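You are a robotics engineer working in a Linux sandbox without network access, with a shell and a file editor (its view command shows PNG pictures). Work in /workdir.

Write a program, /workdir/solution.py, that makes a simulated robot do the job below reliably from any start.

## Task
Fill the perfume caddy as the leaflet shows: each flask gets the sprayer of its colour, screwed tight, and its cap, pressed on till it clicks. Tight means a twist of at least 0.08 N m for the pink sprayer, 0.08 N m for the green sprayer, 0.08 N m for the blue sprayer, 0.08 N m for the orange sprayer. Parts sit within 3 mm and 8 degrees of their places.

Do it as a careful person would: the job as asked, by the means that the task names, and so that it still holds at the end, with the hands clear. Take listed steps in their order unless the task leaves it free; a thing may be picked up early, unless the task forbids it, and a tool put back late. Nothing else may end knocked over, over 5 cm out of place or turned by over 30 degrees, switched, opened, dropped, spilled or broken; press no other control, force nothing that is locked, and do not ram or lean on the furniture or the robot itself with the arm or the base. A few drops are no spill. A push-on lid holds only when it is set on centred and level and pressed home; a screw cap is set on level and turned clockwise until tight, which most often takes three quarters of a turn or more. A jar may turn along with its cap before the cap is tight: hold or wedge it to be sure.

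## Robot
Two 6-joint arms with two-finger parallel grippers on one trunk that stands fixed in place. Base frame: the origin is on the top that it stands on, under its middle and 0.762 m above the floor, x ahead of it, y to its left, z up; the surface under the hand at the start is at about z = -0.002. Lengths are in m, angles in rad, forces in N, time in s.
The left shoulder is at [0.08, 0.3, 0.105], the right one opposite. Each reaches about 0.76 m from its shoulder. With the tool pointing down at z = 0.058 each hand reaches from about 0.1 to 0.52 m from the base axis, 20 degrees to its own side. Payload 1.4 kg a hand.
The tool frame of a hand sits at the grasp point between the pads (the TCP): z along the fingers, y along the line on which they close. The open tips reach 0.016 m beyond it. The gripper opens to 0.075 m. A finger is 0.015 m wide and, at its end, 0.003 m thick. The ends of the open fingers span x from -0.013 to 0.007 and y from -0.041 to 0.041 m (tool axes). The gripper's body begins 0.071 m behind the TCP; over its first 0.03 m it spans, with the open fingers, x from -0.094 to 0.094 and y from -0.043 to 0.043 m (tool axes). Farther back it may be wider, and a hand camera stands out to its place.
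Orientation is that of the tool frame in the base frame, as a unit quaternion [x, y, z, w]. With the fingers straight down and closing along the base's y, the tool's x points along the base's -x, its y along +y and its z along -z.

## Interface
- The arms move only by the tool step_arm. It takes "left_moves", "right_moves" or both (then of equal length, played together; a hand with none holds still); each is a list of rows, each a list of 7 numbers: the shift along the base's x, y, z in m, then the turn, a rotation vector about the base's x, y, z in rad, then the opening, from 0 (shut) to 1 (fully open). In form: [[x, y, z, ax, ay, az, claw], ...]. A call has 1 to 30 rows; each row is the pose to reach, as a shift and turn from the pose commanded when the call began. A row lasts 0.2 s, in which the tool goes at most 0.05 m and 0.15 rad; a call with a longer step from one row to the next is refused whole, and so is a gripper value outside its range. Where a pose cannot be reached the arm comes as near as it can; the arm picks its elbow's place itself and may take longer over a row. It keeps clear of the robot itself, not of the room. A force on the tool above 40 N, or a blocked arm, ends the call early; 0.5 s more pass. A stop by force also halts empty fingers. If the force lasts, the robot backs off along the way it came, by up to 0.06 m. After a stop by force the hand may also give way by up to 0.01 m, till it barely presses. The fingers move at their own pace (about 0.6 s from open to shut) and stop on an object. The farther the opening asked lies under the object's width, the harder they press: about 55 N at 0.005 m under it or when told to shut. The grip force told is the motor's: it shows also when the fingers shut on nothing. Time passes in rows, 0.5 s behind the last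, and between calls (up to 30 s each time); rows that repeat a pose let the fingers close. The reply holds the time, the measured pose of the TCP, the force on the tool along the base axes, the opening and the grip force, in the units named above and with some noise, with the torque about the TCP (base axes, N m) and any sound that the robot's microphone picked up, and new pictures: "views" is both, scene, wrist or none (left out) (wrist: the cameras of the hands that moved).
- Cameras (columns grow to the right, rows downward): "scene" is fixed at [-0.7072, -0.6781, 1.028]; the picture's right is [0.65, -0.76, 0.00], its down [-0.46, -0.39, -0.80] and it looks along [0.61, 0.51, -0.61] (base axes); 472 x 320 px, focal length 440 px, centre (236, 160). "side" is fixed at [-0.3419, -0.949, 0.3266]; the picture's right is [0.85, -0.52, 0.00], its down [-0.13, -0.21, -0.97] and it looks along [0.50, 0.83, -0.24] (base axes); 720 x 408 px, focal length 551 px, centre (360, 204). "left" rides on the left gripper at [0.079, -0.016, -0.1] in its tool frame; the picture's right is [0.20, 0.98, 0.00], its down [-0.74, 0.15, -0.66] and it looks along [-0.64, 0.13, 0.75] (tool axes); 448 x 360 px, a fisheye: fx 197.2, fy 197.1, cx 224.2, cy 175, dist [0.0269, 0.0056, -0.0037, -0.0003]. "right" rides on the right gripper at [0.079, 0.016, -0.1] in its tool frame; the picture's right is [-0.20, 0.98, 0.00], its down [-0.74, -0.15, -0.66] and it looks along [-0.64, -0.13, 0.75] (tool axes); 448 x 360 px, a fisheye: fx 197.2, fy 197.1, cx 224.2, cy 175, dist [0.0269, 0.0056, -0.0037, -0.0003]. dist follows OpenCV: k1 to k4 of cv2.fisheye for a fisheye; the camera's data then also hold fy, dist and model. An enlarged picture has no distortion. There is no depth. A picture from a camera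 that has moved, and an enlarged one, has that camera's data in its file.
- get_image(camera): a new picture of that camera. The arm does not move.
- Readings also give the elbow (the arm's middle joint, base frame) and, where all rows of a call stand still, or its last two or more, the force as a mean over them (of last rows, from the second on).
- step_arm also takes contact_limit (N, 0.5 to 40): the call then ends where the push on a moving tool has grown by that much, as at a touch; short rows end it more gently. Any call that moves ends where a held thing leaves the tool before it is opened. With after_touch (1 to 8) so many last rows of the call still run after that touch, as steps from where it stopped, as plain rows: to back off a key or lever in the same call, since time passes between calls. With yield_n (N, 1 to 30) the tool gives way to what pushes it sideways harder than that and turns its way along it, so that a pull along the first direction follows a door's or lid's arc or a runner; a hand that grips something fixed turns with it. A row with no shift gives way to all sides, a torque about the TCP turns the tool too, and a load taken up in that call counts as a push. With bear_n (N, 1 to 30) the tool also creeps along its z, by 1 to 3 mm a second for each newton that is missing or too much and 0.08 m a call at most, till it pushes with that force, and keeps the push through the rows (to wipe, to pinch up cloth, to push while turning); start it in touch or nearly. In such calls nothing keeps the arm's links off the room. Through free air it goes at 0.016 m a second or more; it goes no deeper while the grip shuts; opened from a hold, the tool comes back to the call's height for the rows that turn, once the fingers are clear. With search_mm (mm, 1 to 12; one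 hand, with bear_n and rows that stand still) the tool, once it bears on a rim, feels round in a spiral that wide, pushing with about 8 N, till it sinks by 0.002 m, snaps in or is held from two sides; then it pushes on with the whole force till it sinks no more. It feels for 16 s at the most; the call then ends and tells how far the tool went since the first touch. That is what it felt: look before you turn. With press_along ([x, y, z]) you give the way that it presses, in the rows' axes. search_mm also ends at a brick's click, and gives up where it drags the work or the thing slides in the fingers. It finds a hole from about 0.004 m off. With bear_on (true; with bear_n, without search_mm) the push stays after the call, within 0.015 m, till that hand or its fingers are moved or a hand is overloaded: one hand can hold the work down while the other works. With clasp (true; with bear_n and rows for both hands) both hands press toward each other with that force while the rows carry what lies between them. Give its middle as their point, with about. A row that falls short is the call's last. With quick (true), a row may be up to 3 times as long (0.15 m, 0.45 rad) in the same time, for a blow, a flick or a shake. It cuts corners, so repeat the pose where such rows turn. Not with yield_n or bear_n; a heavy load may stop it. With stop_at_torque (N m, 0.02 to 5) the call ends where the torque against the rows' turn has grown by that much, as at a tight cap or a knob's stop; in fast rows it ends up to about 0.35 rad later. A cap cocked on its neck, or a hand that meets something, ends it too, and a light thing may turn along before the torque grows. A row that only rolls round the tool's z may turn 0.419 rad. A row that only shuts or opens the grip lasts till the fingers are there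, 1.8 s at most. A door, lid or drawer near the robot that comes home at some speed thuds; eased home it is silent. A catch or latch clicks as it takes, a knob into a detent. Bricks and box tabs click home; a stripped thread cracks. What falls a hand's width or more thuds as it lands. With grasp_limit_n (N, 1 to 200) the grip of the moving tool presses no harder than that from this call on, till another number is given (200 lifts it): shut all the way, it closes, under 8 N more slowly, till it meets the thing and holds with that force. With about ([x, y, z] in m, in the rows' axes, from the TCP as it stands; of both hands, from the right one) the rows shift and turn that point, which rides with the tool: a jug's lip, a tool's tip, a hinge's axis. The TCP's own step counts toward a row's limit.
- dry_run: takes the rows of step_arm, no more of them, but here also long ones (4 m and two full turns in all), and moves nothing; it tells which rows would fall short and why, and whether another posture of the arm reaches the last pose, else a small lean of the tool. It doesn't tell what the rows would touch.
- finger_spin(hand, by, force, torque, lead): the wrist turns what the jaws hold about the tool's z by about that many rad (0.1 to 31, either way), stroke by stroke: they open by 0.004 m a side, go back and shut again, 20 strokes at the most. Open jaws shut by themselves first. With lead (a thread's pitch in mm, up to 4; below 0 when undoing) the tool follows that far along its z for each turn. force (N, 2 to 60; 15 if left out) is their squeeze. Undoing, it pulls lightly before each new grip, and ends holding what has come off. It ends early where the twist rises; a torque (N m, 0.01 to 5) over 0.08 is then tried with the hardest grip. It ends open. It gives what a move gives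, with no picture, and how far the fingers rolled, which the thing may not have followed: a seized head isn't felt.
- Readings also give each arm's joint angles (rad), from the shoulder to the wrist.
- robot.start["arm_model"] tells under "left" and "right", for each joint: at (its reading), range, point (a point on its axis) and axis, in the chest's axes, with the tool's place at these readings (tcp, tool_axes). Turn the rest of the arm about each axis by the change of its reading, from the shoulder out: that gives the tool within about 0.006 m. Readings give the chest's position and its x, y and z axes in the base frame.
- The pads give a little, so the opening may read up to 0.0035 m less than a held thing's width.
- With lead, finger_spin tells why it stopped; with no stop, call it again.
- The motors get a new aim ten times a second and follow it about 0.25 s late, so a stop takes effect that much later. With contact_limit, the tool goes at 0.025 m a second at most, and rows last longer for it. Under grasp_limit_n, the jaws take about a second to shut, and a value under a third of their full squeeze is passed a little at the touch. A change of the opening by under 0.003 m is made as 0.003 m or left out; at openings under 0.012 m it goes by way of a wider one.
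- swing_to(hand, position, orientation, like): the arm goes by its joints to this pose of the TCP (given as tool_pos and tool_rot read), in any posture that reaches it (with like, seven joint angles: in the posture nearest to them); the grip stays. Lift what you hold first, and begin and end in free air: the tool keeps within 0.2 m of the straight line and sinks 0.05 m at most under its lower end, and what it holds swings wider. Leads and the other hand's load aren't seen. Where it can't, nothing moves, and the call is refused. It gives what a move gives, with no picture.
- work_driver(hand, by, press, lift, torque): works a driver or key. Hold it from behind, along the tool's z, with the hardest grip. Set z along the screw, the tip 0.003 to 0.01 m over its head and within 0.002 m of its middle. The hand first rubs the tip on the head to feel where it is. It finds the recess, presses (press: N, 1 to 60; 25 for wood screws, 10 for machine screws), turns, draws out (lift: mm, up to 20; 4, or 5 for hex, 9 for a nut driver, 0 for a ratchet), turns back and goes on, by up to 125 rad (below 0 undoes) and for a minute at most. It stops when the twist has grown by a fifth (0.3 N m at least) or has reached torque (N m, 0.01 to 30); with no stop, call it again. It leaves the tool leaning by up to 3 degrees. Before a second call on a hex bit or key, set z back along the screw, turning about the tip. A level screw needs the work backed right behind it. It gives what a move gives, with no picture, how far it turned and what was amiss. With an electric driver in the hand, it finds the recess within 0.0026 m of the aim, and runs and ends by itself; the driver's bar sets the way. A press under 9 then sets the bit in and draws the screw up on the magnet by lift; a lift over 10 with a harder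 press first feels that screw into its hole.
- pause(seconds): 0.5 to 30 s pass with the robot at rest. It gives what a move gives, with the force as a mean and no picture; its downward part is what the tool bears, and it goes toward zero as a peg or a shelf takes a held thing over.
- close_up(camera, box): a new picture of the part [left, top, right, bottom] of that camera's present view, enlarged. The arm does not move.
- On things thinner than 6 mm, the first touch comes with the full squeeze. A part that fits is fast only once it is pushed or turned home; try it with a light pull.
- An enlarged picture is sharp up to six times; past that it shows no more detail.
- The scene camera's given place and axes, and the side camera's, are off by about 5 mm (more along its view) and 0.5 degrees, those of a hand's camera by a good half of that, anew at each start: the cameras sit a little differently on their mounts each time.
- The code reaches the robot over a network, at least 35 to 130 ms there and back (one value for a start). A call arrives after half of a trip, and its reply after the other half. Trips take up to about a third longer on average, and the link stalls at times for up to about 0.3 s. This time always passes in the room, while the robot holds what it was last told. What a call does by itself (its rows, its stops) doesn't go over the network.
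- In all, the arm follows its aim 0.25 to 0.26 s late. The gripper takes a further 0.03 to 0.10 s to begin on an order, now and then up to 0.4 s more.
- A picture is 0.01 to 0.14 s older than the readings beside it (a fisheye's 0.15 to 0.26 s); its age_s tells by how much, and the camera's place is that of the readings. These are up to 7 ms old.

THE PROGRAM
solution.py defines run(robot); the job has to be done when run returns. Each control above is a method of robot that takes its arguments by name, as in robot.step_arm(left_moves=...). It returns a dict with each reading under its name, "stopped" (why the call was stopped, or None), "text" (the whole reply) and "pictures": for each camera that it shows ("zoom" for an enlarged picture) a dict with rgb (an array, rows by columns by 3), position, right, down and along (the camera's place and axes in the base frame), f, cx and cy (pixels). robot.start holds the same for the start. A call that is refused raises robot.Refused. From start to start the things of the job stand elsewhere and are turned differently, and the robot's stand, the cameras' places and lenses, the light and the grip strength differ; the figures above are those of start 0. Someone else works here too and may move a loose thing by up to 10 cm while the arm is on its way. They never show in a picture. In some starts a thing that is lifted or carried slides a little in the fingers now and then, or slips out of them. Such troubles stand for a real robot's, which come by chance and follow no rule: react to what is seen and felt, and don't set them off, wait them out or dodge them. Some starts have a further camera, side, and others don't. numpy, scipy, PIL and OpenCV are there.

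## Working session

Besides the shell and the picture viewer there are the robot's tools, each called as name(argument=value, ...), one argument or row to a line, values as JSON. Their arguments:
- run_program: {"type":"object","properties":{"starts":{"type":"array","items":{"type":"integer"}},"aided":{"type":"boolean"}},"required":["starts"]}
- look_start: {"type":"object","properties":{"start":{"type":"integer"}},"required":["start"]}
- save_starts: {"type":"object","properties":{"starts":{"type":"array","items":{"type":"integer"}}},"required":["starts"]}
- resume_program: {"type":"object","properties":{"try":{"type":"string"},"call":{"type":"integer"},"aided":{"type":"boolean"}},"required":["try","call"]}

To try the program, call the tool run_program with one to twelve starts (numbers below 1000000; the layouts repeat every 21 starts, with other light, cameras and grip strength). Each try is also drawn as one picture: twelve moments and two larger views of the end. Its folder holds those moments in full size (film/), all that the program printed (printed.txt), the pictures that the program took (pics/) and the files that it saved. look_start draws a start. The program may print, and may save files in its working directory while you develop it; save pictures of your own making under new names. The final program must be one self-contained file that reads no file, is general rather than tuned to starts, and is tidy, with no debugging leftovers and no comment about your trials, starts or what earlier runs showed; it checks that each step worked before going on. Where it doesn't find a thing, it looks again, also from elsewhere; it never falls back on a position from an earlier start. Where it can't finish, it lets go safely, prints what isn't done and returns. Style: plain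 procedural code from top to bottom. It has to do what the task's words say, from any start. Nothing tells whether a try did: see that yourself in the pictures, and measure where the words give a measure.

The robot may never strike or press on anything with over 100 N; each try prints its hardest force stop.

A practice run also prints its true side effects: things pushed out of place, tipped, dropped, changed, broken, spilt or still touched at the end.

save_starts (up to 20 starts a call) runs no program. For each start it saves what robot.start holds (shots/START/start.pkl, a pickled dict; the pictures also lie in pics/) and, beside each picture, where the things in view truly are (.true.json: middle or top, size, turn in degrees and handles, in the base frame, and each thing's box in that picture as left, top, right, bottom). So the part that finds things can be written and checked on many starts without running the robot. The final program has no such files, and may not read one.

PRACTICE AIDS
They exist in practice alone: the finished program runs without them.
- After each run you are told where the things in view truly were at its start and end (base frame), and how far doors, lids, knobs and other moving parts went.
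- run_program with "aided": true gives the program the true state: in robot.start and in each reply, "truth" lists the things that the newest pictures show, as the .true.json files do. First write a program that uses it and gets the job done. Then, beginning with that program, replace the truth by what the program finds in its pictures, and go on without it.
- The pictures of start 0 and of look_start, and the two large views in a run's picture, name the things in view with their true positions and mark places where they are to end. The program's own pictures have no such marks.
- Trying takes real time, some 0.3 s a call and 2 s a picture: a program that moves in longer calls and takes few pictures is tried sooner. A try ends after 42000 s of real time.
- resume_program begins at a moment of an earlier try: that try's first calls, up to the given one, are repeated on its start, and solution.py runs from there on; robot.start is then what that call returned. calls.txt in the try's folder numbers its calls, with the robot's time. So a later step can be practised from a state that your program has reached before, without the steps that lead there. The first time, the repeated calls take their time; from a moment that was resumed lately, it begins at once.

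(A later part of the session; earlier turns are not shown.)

```bash
cd /workdir && cat src/09_grips.py src/08_room.py
```

```text
# ---------------------------------------------------------------- choosing grips

HOPELESS, BLOCKED, TIGHT, DETOUR = -100.0, -65.0, -52.0, -14.0
FINGER_GAP, BOARD_DRAW = 5 * MM, 0.03
PITCHES = np.arange(-80, 81, 5) * DEG


def make_hold(lowest, best, highest, width, cost=0, swivel=0.0, lean=1.1):
    """A stretch of a part's axis to hold it by, and its width there (mm). The closing pads may swivel the part."""
    return Record(heights=(lowest * MM, highest * MM), best=best * MM, width=width * MM, cost=cost, swivel=swivel,
                  lean=lean, opening=(width + 18 * swivel) * MM + 2 * FINGER_GAP)


HOLDS = dict(flask=[make_hold(4, 10, 19, 28), make_hold(-28, -8, 4, 28, 4)],
             sprayer=[make_hold(-3, 0, 5, 21.8), make_hold(15, 17, 20, 13, 4), make_hold(-51, -25, -17, 3.2, 4),
                      make_hold(-46, -25, -20, 3.2, 8, 0.7)],
             cap=[make_hold(-2, 3, 11, 25.1), make_hold(-10, -5, -2, 25.1, 4)],
             funnel=[make_hold(12, 13.5, 15.5, 6.1), make_hold(-12, -10.5, -9, 32, 3)],
             dropper=[make_hold(0, 2.5, 4, 17), make_hold(14, 18, 23, 13.2, 4), make_hold(-24, -14, -12, 7.2, 6),
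                      make_hold(-22, -16, -14, 7.2, 10, 0.7)])
FIRM_HOLD = make_hold(-1, 0, 1, 21.8, lean=0.55)
# Height of a part's origin over the caddy when it is in place, and how far it goes in (mm).
SEATED = dict(flask=12, sprayer=50.5, cap=67.2, funnel=18, dropper=5.3)
ENTRY = dict(flask=22, sprayer=49.5, cap=14, funnel=7, dropper=21.2)
# Ways to rest on the board: the tilt of the part's axis, and how far off it the part may be let go (degrees).
RESTS = dict(flask=[(0, 8), (90, 20), (-90, 20)], sprayer=[(90, 25), (-90, 25)], cap=[(0, 20), (90, 25), (-90, 25)],
             funnel=[(0, 45)], dropper=[(90, 30), (-90, 30)])


def tipping(part, pitch):
    """For each way to rest: how far the held part has to be tipped for the hand to clear the board, and the cost."""
    tilts, allowed = np.transpose(RESTS[part.kind]) * DEG
    lean = wrap(np.add.outer(pitch, tilts))
    tips = np.clip(lean, -42 * DEG, 24 * DEG) - lean
    return tips, 10 * (tips / allowed) ** 2


def bearer(world, part):
    """What the part goes into or onto."""
    kind = dict(sprayer="flask", cap="sprayer").get(part.kind)
    return next((each for each in world.parts if (each.kind, each.colour) == (kind, part.colour)), world.caddy)


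def seat(world, part):
    """Where the leaflet wants the part."""
    x, y = (POCKETS[part.colour], 0) if part.colour else BOSS if part.kind == "funnel" else HOLE
    if getattr(bearer(world, part), "seated", False):
        x, y, _ = to_local(world.caddy.pose, bearer(world, part).pose[:3, 3]) / MM
    return world.caddy.pose @ frame(np.array([x, y, SEATED[part.kind]]) * MM)


def spun(part, poses, spin):
    """The poses turned about the part's axis, as far as its shape allows."""
    return poses @ frame(rotation=turn(Z, spin - wrap(spin, np.pi / 2) * (part.kind == "flask")))


def gripping(poses, height, depth, lean, skew):
    """Tool poses that close along y of the part's poses, with the fingertips `depth` past its axis."""
    across = poses[..., :3, 1]
    ahead = unit(np.cross(across, Z))
    axes = np.stack([ahead, across, np.cross(ahead, across)], -1) @ turn(X, skew) @ turn(Y, lean) @ DOWN
    point = poses[..., :3, 3] + poses[..., :3, 2] * np.expand_dims(height, -1)
    return frame(point, axes) @ frame(np.multiply.outer(depth - 16 * MM, Z) - MM * X)


def pitch_in_hand(tools, poses):
    return np.arctan2(dot(tools[..., :3, 0], poses[..., :3, 2]), -dot(tools[..., :3, 2], poses[..., :3, 2]))


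def stroke_worth(world, arm, part, tools, ways, opening):
    """How easily the open hand gets to the tool poses from the ends of the ways, shuts there and comes back."""
    q = inverse(arm.base, shifted(tools, 2 * MM * Z + ways * np.r_[np.linspace(0, 1, 9) ** 1.3, 0][:, None, None]))
    spare = joint_room(arm, q).min(0)
    rooms = np.zeros(q.shape[:2]) + np.where((spare > 0.06) & (tools[:, 2, 2] < -0.3), 20, -40 + 10 * spare)
    others = others_than(world, part) + [parking_room(arm.other)]
    for k, width in enumerate([opening] * 9 + [max(opening - 2 * FINGER_GAP, 0)]):
        hopeful = rooms.min(0) > -4
        rooms[k, hopeful] = clearance(world, arm, q[k, hopeful], hand_balls(arm, width), others) / MM
    room = rooms.min(0)
    return (np.interp(room, (-80, -4, -3.9, 0, 2, 7), (-200, -55, -30, -8, -3, 0)) + 0.15 * np.minimum(rooms[8] - 16, 0)
            - 3 * ramp(spare, 0.3, 0.05) - 3 * np.arccos(np.clip(-tools[:, 2, 2], -1, 1)) ** 2)


def seating(world, arm, part, grips, width):
    """For each pose of the part in the hand: the worth of the best way to seat it, and its spin."""
    spins = np.arange(0, 360, 90 if part.kind == "flask" else 10 if len(grips) > 1 else 3) * DEG
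    tools = spun(part, seat(world, part), spins) @ invert(grips)[:, None]
    way = (ENTRY[part.kind] + 12) * MM * Z
    worth = stroke_worth(world, arm, part, tools.reshape(-1, 4, 4), way, width + 2 * FINGER_GAP).reshape(len(grips), -1)
    return worth.max(1), spins[worth.argmax(1)]


def seating_by_pitch(world, arm, part, hold):
    worth, _ = seating(world, arm, part, invert(gripping(np.eye(4), hold.best, 6 * MM, PITCHES, 0)), hold.width)
    return ndimage.minimum_filter1d(worth, 3) / 4 + 3 * worth / 4 + HOPELESS * (hold.best < -12 * MM)


def in_a_hole(part):
    return part.kind == "sprayer" and part.pose[2, 2] > 0.9


def stuck_beside_hole(world, part):
    """For a sprayer that stands on a stand but off its hole, the direction from the hole to it; else zero."""
    offsets = (part.pose[:3, 3] - to_world(world.board.pose, np.multiply(STANDS[:4], MM))) * (1, 1, 0)
    return in_a_hole(part) * unit(offsets[(norm(offsets) > 3 * MM) & (norm(offsets) < 17 * MM)].sum(0))


def best_pick(world, arm, part, hold, count):
    """The best way for the arm to take the part by this hold."""
    onward, others = seating_by_pitch(world, arm, part, hold), others_than(world, part)
    wider = Record(solids=[piece for piece in part.solids if np.ptp(piece.corners[:, 1]) > hold.width + 2 * MM],
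                   pose=np.eye(4))
    pads, load = hand_balls(arm, hold.width), part_balls(part, np.eye(4))
    pads, loose = pads[norm(pads[:, :3]) < 0.06], not in_a_hole(part)

    def stroke(height, depth, spin, lean, skew, slant, length, swivel):
        point = frame(part.pose[:3, 3] + np.multiply.outer(height, part.pose[:3, 2]))
        poses = point @ frame(rotation=turn(Z, swivel)) @ invert(point) @ spun(part, part.pose, spin)
        ways = -gripping(poses, 0, 0, slant, skew)[..., :3, 2] * length[..., None]
        return poses, gripping(poses, height, depth, lean, skew), ways

    def worth(*values):
        (poses, tools, ways), (height, depth, _, _, skew, slant, length, swivel) = stroke(*values), values
        pitch, slope = pitch_in_hand(tools, poses), np.abs(tools[:, 2, 1])
        total = np.maximum(np.interp(pitch, PITCHES, onward, HOPELESS, HOPELESS),
                           DETOUR - tipping(part, pitch)[1].min(1))
        total -= (hold.cost + 2 * ((height - hold.best) / np.ptp(hold.heights)) ** 2 + 0.5 * (6 - depth / MM)
                  + 14 * np.abs(skew) + 4 * slant ** 2 + 30 * (0.075 - length) + 4 * swivel ** 2
                  + 12 * slope ** 2 - HOPELESS * (slope > 0.65))
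        for failed in part.failed_picks:
            unlike = norm(difference(tools, failed.tool) * np.repeat([10, 1], 3))
            total -= 10 * (failed.arm is arm) * ramp(unlike, 0.6, 0.2)
        good = total > HOPELESS
        total[good] += stroke_worth(world, arm, part, tools[good], ways[good], hold.opening)
        good = total > max(total.max() - 25, HOPELESS)
        if good.any():
            lifted = shifted(poses[good], ways[good] * np.linspace(0, 1, 9)[:, None, None])
            room = room_for(world, load, lifted, others) / MM
            total[good] += 2 * loose * np.minimum(room.min(0) - room_now, 0) + 0.2 * np.minimum(room[-1] - 14, 0)
            if wider.solids:
                gaps = distance(wider, to_world(invert(poses[good]) @ tools[good], pads[:, :3])) - pads[:, 3]
                total[good] += 2 * np.minimum(gaps.min(1) / MM - 2, 0)
        return np.where(good, total, total - 25)

    room_now = room_for(world, load, part.pose, others) / MM
    values, total = search(worth, hold.heights, (3.5 * MM, 6 * MM), (-3.5, 3.5), (-hold.lean, hold.lean),
                           np.multiply((-0.45, 0.45), loose and part.kind != "flask"), np.multiply((-0.9, 0.9), loose),
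                           (0.035 if loose else 0.055, 0.075), (-hold.swivel, hold.swivel), count=count)
    held, pose, way = stroke(*values)
    return Record(part=part, arm=arm, hold=hold, height=values[0], tool=pose, held=held, way=way, worth=total)


def choose_pick(world, part):
    """The best way to take the part. Lesser holds and a longer search are tried only where they could win."""
    best = Record(worth=HOPELESS)
    for count, enough in ((1500, -3), (9000, DETOUR - 7)):
        for hold in [FIRM_HOLD] if stuck_beside_hole(world, part).any() else HOLDS[part.kind]:
            for arm in world.arms:
                if best.worth < enough - hold.cost and norm(part.pose[:3, 3] - arm.base[:3, 3]) < 0.66:
                    best = max(best, best_pick(world, arm, part, hold, count), key=lambda pick: pick.worth)
    return best


def grazed(world, pick):
    """The loose parts that the hand, or the part as it comes up, would all but touch."""
    tools = shifted(pick.tool, pick.way * np.linspace(0, 1, 12)[:, None])
    balls = hand_balls(pick.arm, pick.hold.opening), part_balls(pick.part, invert(pick.tool) @ pick.held)
    found = []
    for other in world.parts:
        if other is not pick.part and other.pose is not None and not other.seated:
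            hand, load = [(distance(other, to_world(tools, each[:, :3])) - each[:, 3]).min(1) for each in balls]
            if hand.min() < 3 * MM or load.min() < min(3 * MM, load[0] - MM):
                found.append(other)
    return found


def choose_handhold(world):
    """The best way to hold the board by one of its middle stands."""
    sides, leans = turn(Z, np.arange(4) * np.pi / 2), np.linspace(-0.6, 0.6, 7)
    stands = world.board.pose @ frame(np.multiply(STANDS[2:4], MM)[:, None, None], sides[:, None])
    tools, options = gripping(stands, -8 * MM, 6 * MM, leans, 0 * leans).reshape(-1, 4, 4), []
    for arm in world.arms:
        worth = stroke_worth(world, arm, None, tools, 0.03 * Z, 0.048)
        worth += stroke_worth(world, arm, None, shifted(tools, 0.02 * Z), -BOARD_DRAW * world.board.pose[:3, 1], 0.048)
        options.append(Record(arm=arm, tool=tools[worth.argmax()], worth=worth.max()))
    return max(options, key=lambda option: option.worth)


def choose_stopover(world, arm):
    """A free place on the board for the held part, turned so that it can be taken to its seat from there."""
    part, hold = arm.held, HOLDS[arm.held.kind][0]
    tips, costs = tipping(part, pitch_in_hand(np.eye(4), arm.grip))
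    rest = np.argmin(costs + 3 * (np.arange(len(costs)) > 0))
    tilt, first = RESTS[part.kind][rest][0] * DEG, heading(arm.grip[1, :3]) - np.pi / 2
    shadow = part_balls(part, frame(rotation=turn(Y, tilt))) * (1, 1, 0, 0) + (0, 0, 20 * MM, 0)

    def place(x, y, yaw):
        return world.board.pose @ frame(np.stack([x, y, 0 * x + BOARD_TOP * MM], -1), turn(Z, yaw))

    def resting(x, y, yaw, tip=0):
        posture = turn(Y, tilt + tip)
        return place(x, y, yaw) @ frame(-(part.corners @ posture[2]).min() * Z, posture)

    def released(x, y, yaw, roll):
        return spun(part, resting(x, y, yaw, tips[rest]), roll - first)

    def worth(x, y, yaw, roll, spin, lean):
        poses = resting(x, y, yaw)
        tools = gripping(spun(part, poses, spin - wrap(spin, np.pi) * (tilt != 0)), hold.best, 6 * MM, lean, 0 * lean)
        total = np.interp(pitch_in_hand(tools, poses), PITCHES, onward, HOPELESS, HOPELESS)
        releases = released(x, y, yaw, roll) @ invert(arm.grip)
        for user, uses, width in ((taker, tools, hold.width), (arm, releases, arm.width)):
            good = total > -35
            total[~good] += HOPELESS
            total[good] += stroke_worth(world, user, part, uses[good], 0.04 * Z, width + 2 * FINGER_GAP)
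        if good.any():
            total[good] += room_for(world, shadow, place(x, y, yaw)[good], others_than(world, part)) / MM - 20
        return total

    options = []
    for taker in world.arms:
        onward = seating_by_pitch(world, taker, part, hold)
        options.append(search(worth, (-0.46, 0.28), (-0.06, 0.07), (-3.5, 3.5), (-0.45, 0.45), (-1.57, 4.71),
                              (-0.9, 0.9), count=9000))
    values, total = max(options, key=lambda option: option[1])
    return Record(released=released(*values[:4]), resting=resting(*values[:3]), worth=total)


# ---------------------------------------------------------------- keeping clear

def finger_balls():
    """Rows of (x, y, z, radius) in mm that fill a finger."""
    balls, z = [], 14.5
    while z > -62:
        back, thickness = [np.interp(z, *np.array(FINGER_SECTIONS)[::-1, [0, k]].T) for k in (1, 2)]
        radius, step = thickness / 2, max(3.2, 0.6 * thickness)
        balls += [(x, radius, z, radius + 0.03 * (16 - z))
                  for x in np.linspace(back + radius, 7 - radius, int((7 - back - thickness) / step) + 2)]
        z -= step
    return np.array(balls)


FINGER_BALLS = finger_balls() * MM
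PALM_BALLS = MM * np.vstack([np.c_[box(np.linspace(-80, 0, 6), np.linspace(-35, 35, 5), (-77,)), np.full(30, 13)],
                             [(-44, 0, z, 35) for z in (-105, -130, -155, -180)], [(-78, 0, -100, 23)]])


def hand_balls(arm, width):
    camera = np.linspace((87, -17 * arm.side, -110, 21), (0, -17 * arm.side, -135, 14), 6) * MM
    finger = FINGER_BALLS + (0, width / 2, 0, 0)
    return np.vstack([PALM_BALLS, camera, finger * (1, -1, 1, 1), finger])


def part_balls(part, pose):
    """Balls that fill a part, with the part at this pose."""
    balls = []
    for piece in part.solids[:3]:
        low, high = piece.corners[:, 2].min(), piece.corners[:, 2].max()
        radius = norm(piece.corners[:, :2]).max()
        ball = min(radius, 5 * MM, (high - low) / 2)
        heights = np.linspace(low + ball, high - ball, int((high - low) / (6 * MM)) + 1)
        points = lathe(*[(radius - ball, z) for z in heights], sides=8 if radius > ball else 1)
        balls.append(np.c_[to_world(pose, points), np.full(len(points), ball)])
    return np.vstack(balls)


def limb_balls(arm, q):
    """Middles and radii of balls along the wrist, the forearm and the upper arm."""
    shoulder, elbow, end, wrist, link = arm_points(q)
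    middles = np.concatenate([np.linspace(wrist + 0.063 * link[..., 0], wrist, 3),
                              [(wrist + end) / 2 + 0.035 * link[..., 0]],
                              np.linspace(end, elbow, 8), np.linspace(elbow, shoulder, 7), [shoulder - 0.03 * Z]])
    return to_world(arm.base, np.moveaxis(middles, 0, -2)), np.repeat([0.04, 0.042, 0.048], [4, 8, 8])


def arm_balls(arm, q, balls):
    """Middles and radii of the balls of a whole arm, given those that ride with its tool."""
    limbs, radii = limb_balls(arm, q)
    return np.concatenate([to_world(forward(arm.base, q), balls[:, :3]), limbs], -2), np.r_[balls[:, 3], radii]


def room_around(world, points, radii, bodies, enough=0.02):
    """How far balls are from the table, the clutter and the bodies, up to `enough`."""
    local = to_local(world.origin, points)
    room = np.minimum(local[:, 2] - TABLE_TOP * MM, norm(points[:, :2]) - 0.07) - radii
    cells = np.round((local - SPACE_LOW) / CELL).astype(int)
    inside = np.flatnonzero(((cells >= 0) & (cells < world.room.shape)).all(1))
    room[inside] = np.minimum(room[inside], world.room[tuple(cells[inside].T)] - radii[inside])
    lows, highs = [np.ascontiguousarray(local.T + way * (radii + enough)) for way in (-1, 1)]
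    least, most = lows.min(1), highs.max(1)
    for body in bodies:
        pose = invert(world.origin) @ body.pose
        for pieces in [body.solids] if body.radius < 0.1 else [[piece] for piece in body.solids if not piece.flat]:
            corners = to_world(pose, np.vstack([piece.corners for piece in pieces]))
            low, high = corners.min(0), corners.max(0)
            if (least < high).all() and (most > low).all():
                near = np.flatnonzero(((lows < high[:, None]) & (highs > low[:, None])).all(0))
                apart = distance(Record(pose=pose, solids=pieces), local[near]) - radii[near]
                room[near] = np.minimum(room[near], apart)
    return np.minimum(room, enough)


def room_for(world, balls, poses, bodies):
    """For each pose, the least room around balls that ride with it."""
    middles = to_world(poses, balls[:, :3])
    room = room_around(world, middles.reshape(-1, 3), np.resize(balls[:, 3], middles.size // 3), bodies)
    return room.reshape(middles.shape[:-1]).min(-1)


PARKING_ROOM = make_body("parking room", [solid(box((-190, 320), (-80, 80), (-110, 450)), spacing=0)])


def parking_room(arm):
    """The room that the arm takes up while it waits, turned away from the work."""
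    return placed(PARKING_ROOM, arm.base @ frame(rotation=turn(Z, 65 * DEG * arm.side)))


def parking_joints(arm):
    return inverse(arm.base, parking_room(arm).pose @ tool_pose([0.17, 0, 0.045]))


def riding_balls(arm):
    balls = hand_balls(arm, max(arm.width, arm.opening))
    return np.vstack([balls, part_balls(arm.held, arm.grip)]) if arm.held else balls


def ease(q):
    """How far the arm is from an awkward posture: stretched, drawn over its base, or with the hand high or upturned."""
    pose, wrist = forward(np.eye(4), q), arm_points(q)[3]
    out = dot(wrist, turn(Z, q[:, 0])[..., 0])
    return np.min([0.2 * (q[:, 2] - 0.4), out - 0.06, 0.17 - pose[:, 2, 3], -0.1 * pose[:, 2, 2]], 0)


def clearance(world, arm, q, balls, bodies, other=None):
    """For each row of joint angles, how far the arm stays from the things, itself and the other arm."""
    room = np.full(len(q), -0.05)
    possible = joint_room(arm, q) > -0.1
    if possible.any():
        middles, radii = arm_balls(arm, q[possible], balls)
        around = room_around(world, middles.reshape(-1, 3), np.tile(radii, len(middles)), bodies)
        around = around.reshape(-1, len(radii))
        if other:
            centres, sizes = arm_balls(other, joints(other), riding_balls(other))
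            for size in np.unique(np.ceil(sizes / 0.012)):
                alike = np.ceil(sizes / 0.012) == size
                apart, _ = cKDTree(centres[alike]).query(middles, distance_upper_bound=0.1 + sizes[alike].max())
                around = np.minimum(around, apart - radii - sizes[alike].max() - 0.025)
        outer = np.flatnonzero(radii[:len(balls) + 4] > 10 * MM)
        inner = middles[:, None, -7:] - np.outer(np.arange(7) == 6, 0.03 * Z)
        own = norm(middles[:, outer, None] - inner) - radii[outer, None] - np.repeat([0.045, 0.055, 0.085], [4, 2, 1])
        room[possible] = np.min([around.min(1), own.min((1, 2)), ease(q[possible])], 0)
    return room


def span(change):
    """About how far a change of the joint angles moves the hand."""
    return norm(change * [0.35, 0.35, 0.35, 0.25, 0.18, 0.13])


def plan_path(world, arm, goal):
    """Joint angles to pass through on a clear way to the goal, or None.

    Two random trees grow from the ends till they meet, and the way found is pulled taut. The margin
    that is kept widens from what the ends have, so that the hand can leave and enter tight places.
    """
    ends = np.array([joints(arm), goal])
    around = riding_balls(arm), others_than(world, arm.held), arm.other
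    at_ends = clearance(world, arm, ends, *around) - 1.5 * MM
    low, high = JOINT_LOW + arm.calibration[OFFSETS] + 0.06, JOINT_HIGH + arm.calibration[OFFSETS] - 0.06

    def clear_stretch(start, end):
        q = np.linspace(start, end, int(span(end - start) / 0.008) + 2)[1:]
        needed = np.minimum(margin, (at_ends + 10 * margin * span(q[:, None] - ends)).min(1))
        count = np.cumprod(clearance(world, arm, q, *around) >= needed).sum()
        return q[:count], count == len(q)

    def taut(way):
        path = way[:1]
        while len(way) > 1:
            way = way[next(k for k in range(len(way))[::-1] if k == 1 or clear_stretch(way[0], way[k])[1]):]
            path.append(way[0])
        for k in 16 * list(range(1, len(path) - 1)):
            before, after = path[k - 1], path[k + 1]
            nearer = path[k] + (before + (after - before) * RANDOM.uniform() - path[k]) * RANDOM.uniform(0, 1, 6) ** 2
            if span(nearer - [before, after]).sum() < span(path[k] - [before, after]).sum() \
                    and clear_stretch(before, nearer)[1] and clear_stretch(nearer, after)[1]:
                path[k] = nearer
        return path

    for margin in (0.019, 0.012, 0.006):
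        trees = [[[ends[0]]], [[ends[1]]]]
        for tried in range(200):
            between = ends[0] + (goal - ends[0]) * np.clip(RANDOM.uniform(-0.5, 1.5) + RANDOM.normal(0, 0.2, 6), 0, 1)
            aside = RANDOM.normal(0, 0.15 + tried / 400, 6) - 0.2 * np.eye(6)[1]
            via = np.clip(between + aside, low, high) if tried else goal
            for tree in trees if tried % 2 == 0 else trees[::-1]:
                branch = min(tree, key=lambda each: span(each[-1] - via))
                stretch, whole = clear_stretch(branch[-1], via)
                via = stretch[-1 if whole else len(stretch) * 2 // 3] if len(stretch) else branch[-1]
                tree.append(branch + [via])
            if whole:
                return taut(taut(trees[0][-1] + trees[1][-1][-2::-1]))[1:]
    return None
```

```bash
cd /workdir && cat src/02_arm.py dev/harness.py; sed -n 95,197p src/04_shapes.py
```

```text
# ---------------------------------------------------------------- arms

DOWN = np.diag([-1.0, 1.0, -1.0])
SHOULDER_OUT, UPPER_ARM, FOREARM, FOREARM_RISE, WRIST_LINK = 0.02, 0.264, 0.245, 0.06, 0.074
WRIST_TO_TCP = np.array([0.044, 0.0, 0.1663])
FULL_OPENING = 0.075
JOINT_LOW = np.array([-2.5, -1.536, 0.035, -1.536, -1.536, -2.059])
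JOINT_HIGH = np.array([2.5, 2.059, 3.054, 1.536, 1.536, 2.059])
JOINT_LAG = np.array([0.22, 0.5, 0.3, 0.22, 0.2, 0.25]) * DEG
JOINT_PLAY = np.array([0.15, 0.03, 0.02, 0.04, 0.06, 0.06]) * DEG
JOINT_STIFFNESS = np.array([80, 80, 80, 10, 10, 10])
JOINT_SLACK = np.array([0.09, 0.06, 0.06, 0.08, 0.09, 0.09]) * DEG

# A calibration holds joint offsets, the camera's and the base's misplacement, and joint flexes.
OFFSETS, MOUNT, BASE, FLEXES = slice(0, 6), slice(6, 12), slice(12, 18), slice(18, 22)
CALIBRATION_UNITS = np.repeat([DEG, DEG, MM, DEG, MM, DEG, 0.001], [3, 3, 3, 3, 3, 3, 4])
CALIBRATION_MEAN = CALIBRATION_UNITS * [0, 0.3, -0.4, 0.7, 0, 0, 0, 0, 0, 0, 0, 0,
                                        2, 0, -3, 0, -0.9, 0, 7, 9, 63, 73]
CALIBRATION_SPREAD = CALIBRATION_UNITS * [0.7, 0.6, 0.7, 3, 2, 3.5, 2.2, 2.2, 2.6, 0.25, 0.25, 0.25,
                                          12, 4, 3, 0.3, 0.4, 0.01, 3, 6, 20, 20]


def tool_pose(position, look=0.0, lean=0.0):
    """Fingers down and the camera facing the heading `look`; a positive lean raises it."""
    return frame(position, turn(Z, look) @ turn(Y, lean) @ DOWN)


def arm_points(q):
    """Shoulder, elbow, forearm end, wrist centre and wrist link axes, seen from the arm's base."""
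    plane = turn(Z, q[..., 0])
    shoulder = plane @ (SHOULDER_OUT * X)
    elbow = shoulder + plane @ turn(Y, q[..., 1]) @ (UPPER_ARM * Z)
    end = elbow + plane @ turn(Y, q[..., 1] + q[..., 2]) @ np.array([-FOREARM_RISE, 0, FOREARM])
    link = plane @ turn(Y, q[..., 1:4].sum(-1) - np.pi)
    return shoulder, elbow, end, end - link @ (WRIST_LINK * Z), link


def forward(base, q):
    *_, wrist, link = arm_points(q)
    rotation = link @ turn(X, -q[..., 4]) @ turn(Z, -q[..., 5]) @ DOWN
    return base @ frame(wrist + rotation @ WRIST_TO_TCP, rotation)


def inverse(base, pose):
    """Joint angles for tool poses; a pose out of reach gives an elbow beyond its range."""
    pose = invert(base) @ pose
    wrist = pose[..., :3, 3] - pose[..., :3, :3] @ WRIST_TO_TCP
    yaw = heading(wrist)
    m = turn(Z, -yaw) @ pose[..., :3, :3] @ DOWN
    pitch = np.arctan2(m[..., 0, 2], m[..., 2, 2])
    swing = np.arcsin(np.clip(m[..., 1, 2], -1, 1))
    roll = -np.arctan2(m[..., 1, 0], m[..., 1, 1])
    out = norm(wrist[..., :2]) - SHOULDER_OUT + WRIST_LINK * np.sin(pitch)
    up = wrist[..., 2] + WRIST_LINK * np.cos(pitch)
    length = np.hypot(FOREARM, FOREARM_RISE)
    cosine = (out ** 2 + up ** 2 - UPPER_ARM ** 2 - length ** 2) / (2 * UPPER_ARM * length)
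    bend = np.arccos(np.clip(cosine, -1, 1))
    lift = np.arctan2(out, up) - np.arctan2(length * np.sin(bend), UPPER_ARM + length * cosine)
    elbow = np.where(cosine > 0.995, -1.0, bend + np.arctan2(FOREARM_RISE, FOREARM))
    return np.stack([yaw, lift, elbow, pitch + np.pi - lift - elbow, swing, roll], -1)


def joint_error(q, calibration):
    """True minus read joint angles: fixed offsets, and flex under the arm's weight."""
    shoulder, elbow, end, wrist, link = arm_points(q)
    hand = (forward(np.eye(4), q) @ np.array([-0.03, 0, -0.09, 1]))[..., :3]
    arms = [hand + 0.6 * end + 1.2 * elbow - 2.8 * shoulder, hand + 0.8 * end - 1.8 * elbow, hand - end, hand - wrist]
    axes = [link[..., 1]] * 3 + [-link[..., 0]]
    moments = np.stack([dot(axis, np.cross(Z, lever)) for axis, lever in zip(axes, arms)], -1)
    error = np.zeros(q.shape) + calibration[OFFSETS]
    error[..., 1:5] += calibration[FLEXES] * moments
    error[..., 3:5] += 0.06 * DEG * np.tanh(moments[..., 2:] / 0.005)
    return error


def set_calibration(arm, calibration):
    arm.calibration = calibration
    arm.base = nudged(arm.given_base, calibration[BASE])
    arm.mount = nudged(arm.given_mount, calibration[MOUNT])


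def as_read(arm, q):
    return q - arm.slack - joint_error(q - arm.calibration[OFFSETS], arm.calibration)


def joint_room(arm, q):
    """How far true joint angles are from the nearest end of their ranges."""
    q = q - arm.calibration[OFFSETS]
    return np.minimum(q - JOINT_LOW, JOINT_HIGH - q).min(-1)


def joints(arm):
    return arm.driven + arm.slack + joint_error(arm.driven, arm.calibration)


def tool(arm):
    return forward(arm.base, joints(arm))


def aim(arm):
    """The pose at which the tool is meant to be."""
    q = inverse(arm.given_base, arm.command) - arm.lag
    return forward(arm.base, q + arm.slack + joint_error(q, arm.calibration))


def read_pose(reply, name):
    return frame(reply[name + "_tool_pos"], Rotation.from_quat(reply[name + "_tool_rot"]).as_matrix())


def make_arm(robot, name):
    start = robot.start
    points, lens = start["arm_model"][name]["point"], start["pictures"][name]
    base = frame(np.round(np.add(start["chest position"], [*points[0][:2], points[1][2]]), 3))
    side, pose = np.sign(base[1, 3]), read_pose(start, name)
    camera_axes = rot(rotvec(np.transpose([lens["right"], lens["down"], lens["along"]])))
    arm = Record(robot=robot, name=name, side=side, lens=lens, given_base=base,
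                 given_mount=frame([0.079, -side * 0.016, -0.1], pose[:3, :3].T @ camera_axes),
                 belief=CALIBRATION_MEAN, doubt=np.diag(CALIBRATION_SPREAD ** 2), command=pose,
                 driven=inverse(base, pose), lag=np.zeros(6), slack=np.zeros(6), opening=FULL_OPENING, held=None,
                 way_out=None, clicked=False)
    set_calibration(arm, CALIBRATION_MEAN)
    take_readings(arm, start)
    return arm


def take_readings(arm, reply):
    arm.reading = read_pose(reply, arm.name)
    arm.q = inverse(arm.given_base, arm.reading)
    arm.driven = np.clip(arm.driven, arm.q - JOINT_PLAY, arm.q + JOINT_PLAY)
    arm.width = reply[arm.name + "_width"]
    arm.torque = np.array(reply[arm.name + "_wrist_torque"])
    arm.posture, arm.time = list(reply[arm.name + "_joint angles"]), reply["time"]
    arm.clicked |= "snap" in reply["text"] or "click" in reply["text"]
    carry_along(arm)


def carry_along(arm):
    if arm.held:
        arm.held.pose = tool(arm) @ arm.grip


def send(arm, poses, opening=None, **options):
    """Commands poses (as the arm reads them), one a row. Returns why it stopped, or None."""
    arm.opening = arm.opening if opening is None else float(np.clip(opening, 0, FULL_OPENING))
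    for first in range(0, len(poses), 20):
        batch = np.array(poses[first:first + 20])
        rows = np.c_[difference(batch, arm.command), np.full(len(batch), arm.opening / FULL_OPENING)]
        reply = arm.robot.step_arm(**{arm.name + "_moves": rows.tolist()}, **options)
        if reply["stopped"]:
            for each in (arm, arm.other):
                take_readings(each, reply)
                each.command, each.lag = each.reading, np.zeros(6)
            return reply["stopped"]
        for q in inverse(arm.given_base, batch):
            arm.driven = np.clip(arm.driven, q - JOINT_PLAY - 2 * JOINT_LAG, q + JOINT_PLAY + 2 * JOINT_LAG)
        take_readings(arm, reply)
        arm.command = batch[-1]
        if "out of reach" in reply["text"]:
            hold_here(arm)
            return "out of reach"
        if "leant on something" in reply["text"]:
            return "the arm leant on something"
    return None


def hold_here(arm):
    """Makes the pose that is read the commanded one, so that later rows start from a known place."""
    try:
        arm.robot.swing_to(hand=arm.name, position=arm.reading[:3, 3].tolist(), like=arm.posture,
                           orientation=Rotation.from_matrix(arm.reading[:3, :3]).as_quat().tolist())
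        arm.command, arm.lag = arm.reading, np.zeros(6)
    except arm.robot.Refused:
        if np.abs(inverse(arm.given_base, arm.command) - arm.q).max() > DEG:
            arm.command = arm.reading


def follow(arm, path, pace=1.0, **options):
    """Moves through true joint angles, leading each joint by what its friction holds back."""
    knots = np.vstack([inverse(arm.given_base, arm.command) - arm.lag, as_read(arm, np.atleast_2d(path))])
    fine = np.vstack([np.linspace(a, b, 12) for a, b in zip(knots, knots[1:])])
    poses = forward(arm.given_base, fine)
    steps = difference(poses[1:], poses[:-1])
    cost = np.max([norm(steps[:, :3]) / 0.036, norm(steps[:, 3:]) / 0.11,
                   np.abs(np.diff(fine, axis=0)).max(1) / 0.16], 0) / pace
    clock = np.r_[0, np.cumsum(cost + 1e-9)]
    ticks = clock[-1] - np.r_[np.arange(0.9, clock[-1], 1.0)[::-1], min(0.3, clock[-1] / 2), 0]
    rows, last = [], knots[0]
    for tick in ticks:
        q = np.array([np.interp(tick, clock, joint) for joint in fine.T])
        most = np.maximum(JOINT_LAG + JOINT_PLAY, np.abs(arm.lag) - 0.2 * np.abs(q - last))
        arm.lag = np.clip(arm.lag + 1.5 * (q - last), -most, most)
        rows.append(np.clip(q + arm.lag, JOINT_LOW + 0.004, JOINT_HIGH - 0.004))
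        last = q
    return send(arm, forward(arm.given_base, np.array(rows)), **options)


def pressing(arm, q, force, point):
    """The joint angles to aim for at q, so that a point of the hand bears on something with a force (N)."""
    spot = to_local(forward(arm.base, q), point)
    moves = ((forward(arm.base, q + 1e-6 * np.eye(6)) @ frame(spot))[:, :3, 3] - point) / 1e-6
    return q + moves @ force / JOINT_STIFFNESS


def line(start, end, step=0.01):
    """Poses on the straight way from start to end, without the start."""
    change = difference(end, start)
    count = int(max(norm(change[:3]), 0.1 * norm(change[3:])) / step) + 1
    return nudged(start, np.outer(np.arange(1, count + 1) / count, change))


# ================================================================ DEV HARNESS
import pickle, os, time, traceback, functools, sys
np.set_printoptions(suppress=True, precision=1, linewidth=200)
class Abort(BaseException): pass
H = Record(part=None, setbacks=0, most=8, calls=0, truth={}, time=0, depth=0, world=None, n=0, out=open('log.txt', 'w'), last=None, start=int(os.getcwd().split('start')[-1].split('_')[0]) if 'start' in os.getcwd() else -1)
def say(*a):
    H.out.write('%4d %6.1f %s%s\n' % (H.calls, H.time, ' ' * H.depth, ' '.join(str(x) for x in a))); H.out.flush()
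class Spy:
    def __init__(s, r): s.r = r; s.start = r.start; s.Refused = r.Refused; s.note(r.start)
    def note(s, rep):
        H.time = rep.get('time', H.time)
        for t in rep.get('truth', []):
            if 'tilt' not in t or 'centre' not in t or 'yaw' not in t or 'nail' in t['name']: continue
            w = t['name'].split(); n = (w[0] + ' ' + w[-1]) if w[0] in COLOURS else 'funnel' if 'funnel' in w else t['name']; old = H.truth.get(n); H.truth[n] = dict(t, call=H.calls)
            if old and H.world and n != H.part and (norm(np.subtract(old['centre'], t['centre'])) > .0025 or abs(old['tilt'] - t['tilt']) > 8): say('MOVED', n, 'since', old['call'], rig(np.array(old['centre']) - H.world.bias), 'tilt', old['tilt'], '->', true(n))
            elif old and not H.world and norm(np.subtract(old['centre'], t['centre'])) > .004: say('MOVED in survey', n, old['centre'], t['centre'])
    def __getattr__(s, n):
        def f(**k):
            if H.calls > 3200 or H.time > 4800: raise Abort('too long')
            H.calls += 1; rep = getattr(s.r, n)(**k); s.note(rep); H.last = rep if 'left_width' in rep or 'right_width' in rep else H.last or {}
            extra = [l for l in rep['text'].split('\n') if l.strip() and not l.startswith(('time', 'left_', 'right_', 'chest', 'truth')) and 'joints allow' not in l]
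            if n not in ('get_image', 'close_up') and (rep['stopped'] or extra or n != 'step_arm'): say('!!', n, rep['stopped'], ' / '.join(extra)[:500])
            return rep
        return f
def rig(p): return to_local(H.world.origin, p) * 1000
def where(pose): return '%s tilt %.1f head %.0f' % (rig(pose[:3, 3]), np.arccos(np.clip(pose[2, 2], -1, 1)) / DEG, heading(pose[:3, 2 if pose[2, 2] < .99 else 0] @ H.world.board.pose[:3, :3]) / DEG)
def true(name):
    t = H.truth.get(name)
    if not t: return ''
    return 'TRUE@%d %s tilt %s yaw %s' % (t['call'], rig(np.array(t['centre']) - H.world.bias), t['tilt'], t['yaw'])
def mid(p):
    c = to_world(p.pose, (p.corners.min(0) + p.corners.max(0)) / 2); return 'mid %s' % rig(c)
def overlay(v, bodies, others=()):
    im = np.ascontiguousarray((255 * (v.rgb[..., ::-1] / 255.) ** .75).astype(np.uint8))
    for b in bodies:
        for u in project(v, outline(v, b, others).points): cv2.circle(im, tuple((u * 8).round().astype(int).tolist()), 7, (0, 255, 255), -1, cv2.LINE_AA, 3)
    return im
def snap(tag, views, bodies=(), others=()):
    ims = [overlay(v, bodies, others) for v in views]; h = 400
    cv2.imwrite('v%04d_%s.jpg' % (H.calls, tag.replace(' ', '_')), np.hstack([cv2.resize(i, (int(i.shape[1] * h / i.shape[0]), h), interpolation=cv2.INTER_AREA) for i in ims]))
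class Packer(pickle.Pickler):
    def persistent_id(s, o): return 'robot' if isinstance(o, Spy) else None
def dump(name, obj):
    with open(name, 'wb') as f: Packer(f).dump(obj)
def undump(name, robot=None):
    u = pickle.Unpickler(open(name, 'rb')); u.persistent_load = lambda _: robot; return u.load()
def checkpoint(world, tag):
    keep = [getattr(p, 'views', None) for p in world.parts]
    for p in world.parts: p.views = []
    dump('c%04d.pkl' % H.calls, world); say('CHECKPOINT', tag)
    for p, v in zip(world.parts, keep): p.views = v
def restore(robot, name, call):
    H.world = undump('/workdir/runs/%s/c%04d.pkl' % (name, call), robot); H.calls = call; return H.world
def watch(name, after=None, before=None):
    if name not in globals(): return
    f = globals()[name]
    @functools.wraps(f)
    def g(*a, **k):
        if before: before(*a, **k)
        H.depth += 1
        try: r = f(*a, **k)
        except Setback as e:
            if not getattr(e, 'told', 0): say('SETBACK in', name, ':', e); e.told = 1
            raise
        finally: H.depth -= 1
        if after: after(r, *a, **k)
        return r
    globals()[name] = g
def d6(e): return '%s%s' % (e[:3] * 1000, e[3:] / DEG)
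def _survey(_, w, nearer):
    H.world = w; t = H.truth.get('perfume caddy')
    w.bias = np.array(t['centre']) + [0, 0, .0105] - w.caddy.pose[:3, 3] if t else np.zeros(3)
    say('survey: support', H.support, 'bias', w.bias * 1000, 'rig', w.origin[:3, 3] * 1000)
    for p in w.parts: say(' ', p.name, p.pose is not None and where(p.pose) + ' ' + mid(p), true(p.name))
watch('survey', _survey)
def _align(c, stops, *a, **k): H.support = '%.2f' % c.support
watch('align_to_rig', _align)
def _prelook(w, arm, *a): H.cam = forward(nudged(arm.given_base, arm.belief[BASE]), arm.driven + joint_error(arm.driven, arm.belief))
watch('look', lambda v, w, arm, *a: say('look', arm.name, 'trim', d6(difference(tool(arm), H.cam)), H.support), _prelook)
def _inspect(r, w, p):
    H.part = None
    say('inspect', p.name, r, '%.2f' % p.likeness, where(p.pose), mid(p), true(p.name)); snap('insp ' + p.name, p.views, [p], others_than(w, p))
watch('inspect', _inspect)
watch('choose_pick', lambda k, w, p: k.worth > HOPELESS and say('pick', k.arm.name, 'worth %.0f w%.0f h%.0f tilt %.0f slope %.0f pitch %.0f way %s' % (k.worth, k.hold.width * 1e3, k.height * 1e3, np.arccos(-k.tool[2, 2]) / DEG, np.arcsin(k.tool[2, 1]) / DEG, pitch_in_hand(k.tool, p.pose) / DEG, k.way * 1e3)))
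def grip_text(arm): return 'w %.1f grip %s pitch %.1f side %.1f' % (arm.width * 1e3, arm.grip[:3, 3] * 1e3, pitch_in_hand(np.eye(4), arm.grip) / DEG, arm.grip[1, 2] / DEG)
def _take(arm, w, k): say('took', k.part.name, grip_text(arm))
watch('take', _take, lambda w, k: setattr(H, 'part', k.part.name))
def _refine(r, b, views, spread, *a, **k):
    if sys._getframe(2).f_code.co_name == 'confirm':
        say('refine', sys._getframe(3).f_code.co_name, b.name, '%.2f' % r, d6(difference(b.pose, H.before)))
        if sys._getframe(3).f_code.co_name == 'take' or r < .3: snap('hover ' + b.name, views, [b], scenery(H.world, b))
watch('refine', _refine, lambda b, *a, **k: setattr(H, 'before', b.pose))
watch('take_readings', lambda r, arm, reply: setattr(arm, 'force', np.array(reply[arm.name + '_force'])))
watch('twist', lambda r, arm: r > .07 and say('twist %.2f %.2f' % (r, arm.torque[2]), 'facing %.0f' % (heading(-tool(arm)[:3, 0]) / DEG)))
watch('pressing', None, lambda arm, q, f, p: f[2] < 1 and say('press', f, 'F', arm.force, d6(difference(tool(arm), forward(arm.base, q)))))
watch('lower', lambda r, arm, goal, h: say('lower', r, d6(difference(tool(arm), goal))))
watch('choose_stopover', lambda r, *a: say('stopover %.0f' % r.worth, where(r.released)))
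watch('work_loose', lambda r, w, arm, g: say('loose', grip_text(arm)))
watch('check_rig', lambda r, w, *a: H.doubt and say('NOTE check_rig', d6(difference(w.board.pose, w.origin)), d6(difference(w.caddy.pose, w.origin)), true('perfume caddy')), lambda w, *a: setattr(H, 'doubt', w.in_doubt))
watch('clear_the_way', lambda r, w, p, k: r and say('NOTE cleared the way for', p.name))
for _n in ('make_room', 'look_over', 'screw', 'press', 'bring', 'recover', 'locate', 'set_in', 'put_down'): watch(_n)
watch('work_on', lambda r, w, p: say('DONE' if finished(p) else 'FAILED', p.name), lambda w, p: checkpoint(w, p.name))
def _grip(r, w, arm, *a):
    p = arm.held; say('check_grip', grip_text(arm), 'like %.2f' % likeness(p, p.views, scenery(w, p)), 'views', len(p.views), mid(p), true(p.name)); snap('grip ' + p.name, p.views, [p, w.caddy], scenery(w, p, w.caddy))
watch('check_grip', _grip)
watch('home_in', lambda r, arm, goal, *a: say('home_in', d6(difference(tool(arm), goal))))
watch('straight', lambda r, arm, goal, *a, **k: H.world and say('straight', arm.name[0], rig(goal[:3, 3]), 'miss', d6(difference(tool(arm), goal)), 'F', arm.force, 'w %.1f' % (arm.width * 1e3)))
def _t(*a): H.t0 = time.process_time()
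watch('plan_path', lambda r, w, arm, g: (r is None or len(r) > 1) and say('path', arm.name, r and len(r), '%.1fs' % (time.process_time() - H.t0)), _t)

_print = print
def print(*a):
    say('PRINT', *a); H.setbacks += 'Setback' in str(a[0])
    if isinstance(sys.exc_info()[1], ValueError): say('CRASH', traceback.format_exc()[-900:])
    if H.setbacks > H.most: raise Abort('setbacks')
def verdict():
    w = H.world; c = H.truth.get('perfume caddy'); n = open('log.txt').read()
    _print('setbacks', n.count('PRINT Setback'), 'unfinished', [p.name for p in w.parts if not finished(p)], 'MB', __import__('resource').getrusage(0).ru_maxrss // 1024, 'cpu %.0f' % time.process_time())
_run = run
def run(robot):
    try: _run(Spy(robot))
    except Abort as e: say('ABORT', e); _print('ABORT', e)
    except Exception as e: say('CRASH', repr(e), [(f.name, f.lineno) for f in traceback.extract_tb(e.__traceback__) if f.name != 'g']); _print('CRASH', repr(e))
    checkpoint(H.world, 'end'); verdict()
    solids = dict(flask=flask_solids, sprayer=sprayer_solids, cap=cap_solids, funnel=funnel_solids,
                  dropper=dropper_solids)[kind](colour)
    return make_body(f"{colour} {kind}" if colour else kind, solids, None, kind=kind, colour=colour,
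                     core=next(piece for piece in solids if piece.paint), missed=0, seated=False, fast=False,
                     tries=0, failed_picks=[])


POCKETS = dict(zip(COLOURS, (-117.0, -57.0, 3.0, 63.0)))
BOSS, HOLE = (120.0, -19.9), (120.0, 25.5)
CADDY_HALF, BOARD_HALF, BOARD_MIDDLE = (147.15, 42.7), (410, 125), (-92.5, 20)
BOARD_TOP, TABLE_TOP = -28, -34
STANDS = [(-382, 105, 22), (-307, 105, 22), (-112, 105, 22), (-37, 105, 22), (113, 105, -4)]


def caddy_solids():
    return [solid(box(*np.outer(CADDY_HALF, (-1, 1)), (BOARD_TOP + 1, -0.7)), spacing=8),
            solid(lathe((13, 0), (13, 5), (11, 7), at=BOSS)),
            *[marking(lathe(rim, at=HOLE, sides=16)) for rim in ((5.7, 0), (4.15, -1.5))],
            *[marking(box((x - half, x + half), (-half, half), (z,)), spacing=5)
              for x in POCKETS.values() for half, z in ((16.2, 0), (14.7, -1.5))]]


def board_solids():
    corners = [lathe((12, TABLE_TOP), (12, BOARD_TOP), at=BOARD_MIDDLE + np.subtract(BOARD_HALF, 12) * (x, y), sides=12)
               for x in (-1, 1) for y in (-1, 1)]
    return [solid(np.vstack(corners), spacing=16),
            *[solid(box((x - 14, x + 14), (y - 14, y + 14), (BOARD_TOP, top)), spacing=8) for x, y, top in STANDS],
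            *[marking(lathe((3, top - 1), at=(x, y), sides=12)) for x, y, top in STANDS[:4]]]


def ground_under(world, points):
    """Height of the table, the board or the caddy under the points."""
    on_board = (np.abs(to_local(world.board.pose, points)[..., :2] / MM - BOARD_MIDDLE) < BOARD_HALF).all(-1)
    on_caddy = (np.abs(to_local(world.caddy.pose, points)[..., :2] / MM) < CADDY_HALF).all(-1)
    return world.board.pose[2, 3] + MM * np.select([on_caddy, on_board], [0, BOARD_TOP], TABLE_TOP)


def chest_solids():
    """The chest of drawers behind the board, with its handles and the leaflet on its easel."""
    handles = [np.vstack([box((-x, x), (y, 0), (z - 5, z + 5)) for x, y in ((54, -1), (40, -21), (18, -34))])
               for z in (12, 81)]
    leaflet = box((-210, 210), (0, 3), (-10, 292)) @ turn(X, 30 * DEG) + (0, -19, 140)
    return [*[solid(box((-165.5, 165.5), (0, 12), z), spacing=12) for z in ((-22, 43), (49, 113))],
            solid(box((-170, 170), (6, 220), (TABLE_TOP, 127)), spacing=0),
            solid(leaflet, spacing=12),
            solid(np.vstack([leaflet, box((-210, 210), (160,), (127,))]), opaque=False, spacing=0),
            *[solid(corners, opaque=False, spacing=0) for corners in handles]]


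def shunned_solids():
    """Room beyond the board's far corners for things too tall or too clear for the survey to show."""
    tall = lathe((70, TABLE_TOP), (115, 100), (105, 360), at=(-618, 245), sides=12)
    low = box((80, 135), (190, 310), (TABLE_TOP, 2))
    return [solid(corners, opaque=False, spacing=0) for corners in (tall, low)]


def finger_piece(*sections):
    """Corners of a finger's stretch from (z, x of its slanted edge, thickness) sections."""
    return np.vstack([box((back, 7), (0, thickness), (z,)) for z, back, thickness in sections])


FINGER_SECTIONS = [(16, -4, 3), (-15, -33, 8), (-35, -57, 16), (-48, -95, 23), (-68, -95, 23)]
FINGERS = [make_body("finger", [solid(finger_piece(*pair) * [1, side, 1])
                                for pair in zip(FINGER_SECTIONS, FINGER_SECTIONS[1:])]) for side in (-1, 1)]
PALM = make_body("palm", [solid(box((-90, 9), (-45, 45), (-86, -66))),
                          solid(lathe((30, -190), (30, -86), at=(-44, 0), sides=12)),
                          solid(box((-91, -70), (-20, 20), (-113, -86)))])


def hand_bodies(pose, width):
    return [placed(PALM, pose)] + [placed(finger, pose @ frame(side * width / 2 * Y))
                                   for finger, side in zip(FINGERS, (-1, 1))]


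def hidden(points, eye, bodies, margin=-0.25 * MM):
    """Which points have a body, grown by the margin, between them and the eye."""
    covered = np.zeros(len(points), bool)
    if not len(points):
        return covered
    middle = points.mean(0)
    spread = norm(points - middle).max() + margin
    for body in bodies:
        if norm(np.cross(body.pose[:3, 3] - middle, unit(eye - middle))) > body.radius + spread:
            continue
        start, origin = to_local(body.pose, points), to_local(body.pose, eye)
        way = origin - start
        for piece in body.solids:
            if not piece.opaque:
                continue
            share = np.clip(dot(piece.middle - start, way) / dot(way, way), 0, 1)
            near = ~covered & (norm(start + share[:, None] * way - piece.middle) < piece.radius + margin)
            if near.any():
                height = start[near] @ piece.planes[:, :3].T + piece.planes[:, 3] - margin
                rate = way[near] @ piece.planes[:, :3].T + 1e-12
                enter = np.where(rate < 0, -height / rate, 0).max(1)
                covered[near] = np.where(rate > 0, -height / rate, 1).min(1) > np.maximum(enter, 0)
    return covered


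def distance(body, points):
    """At least how far the points are outside the body; negative inside."""
    local = to_local(body.pose, points)
    return np.min([(local @ piece.bounds[:, :3].T + piece.bounds[:, 3]).max(-1) for piece in body.solids], 0)
```

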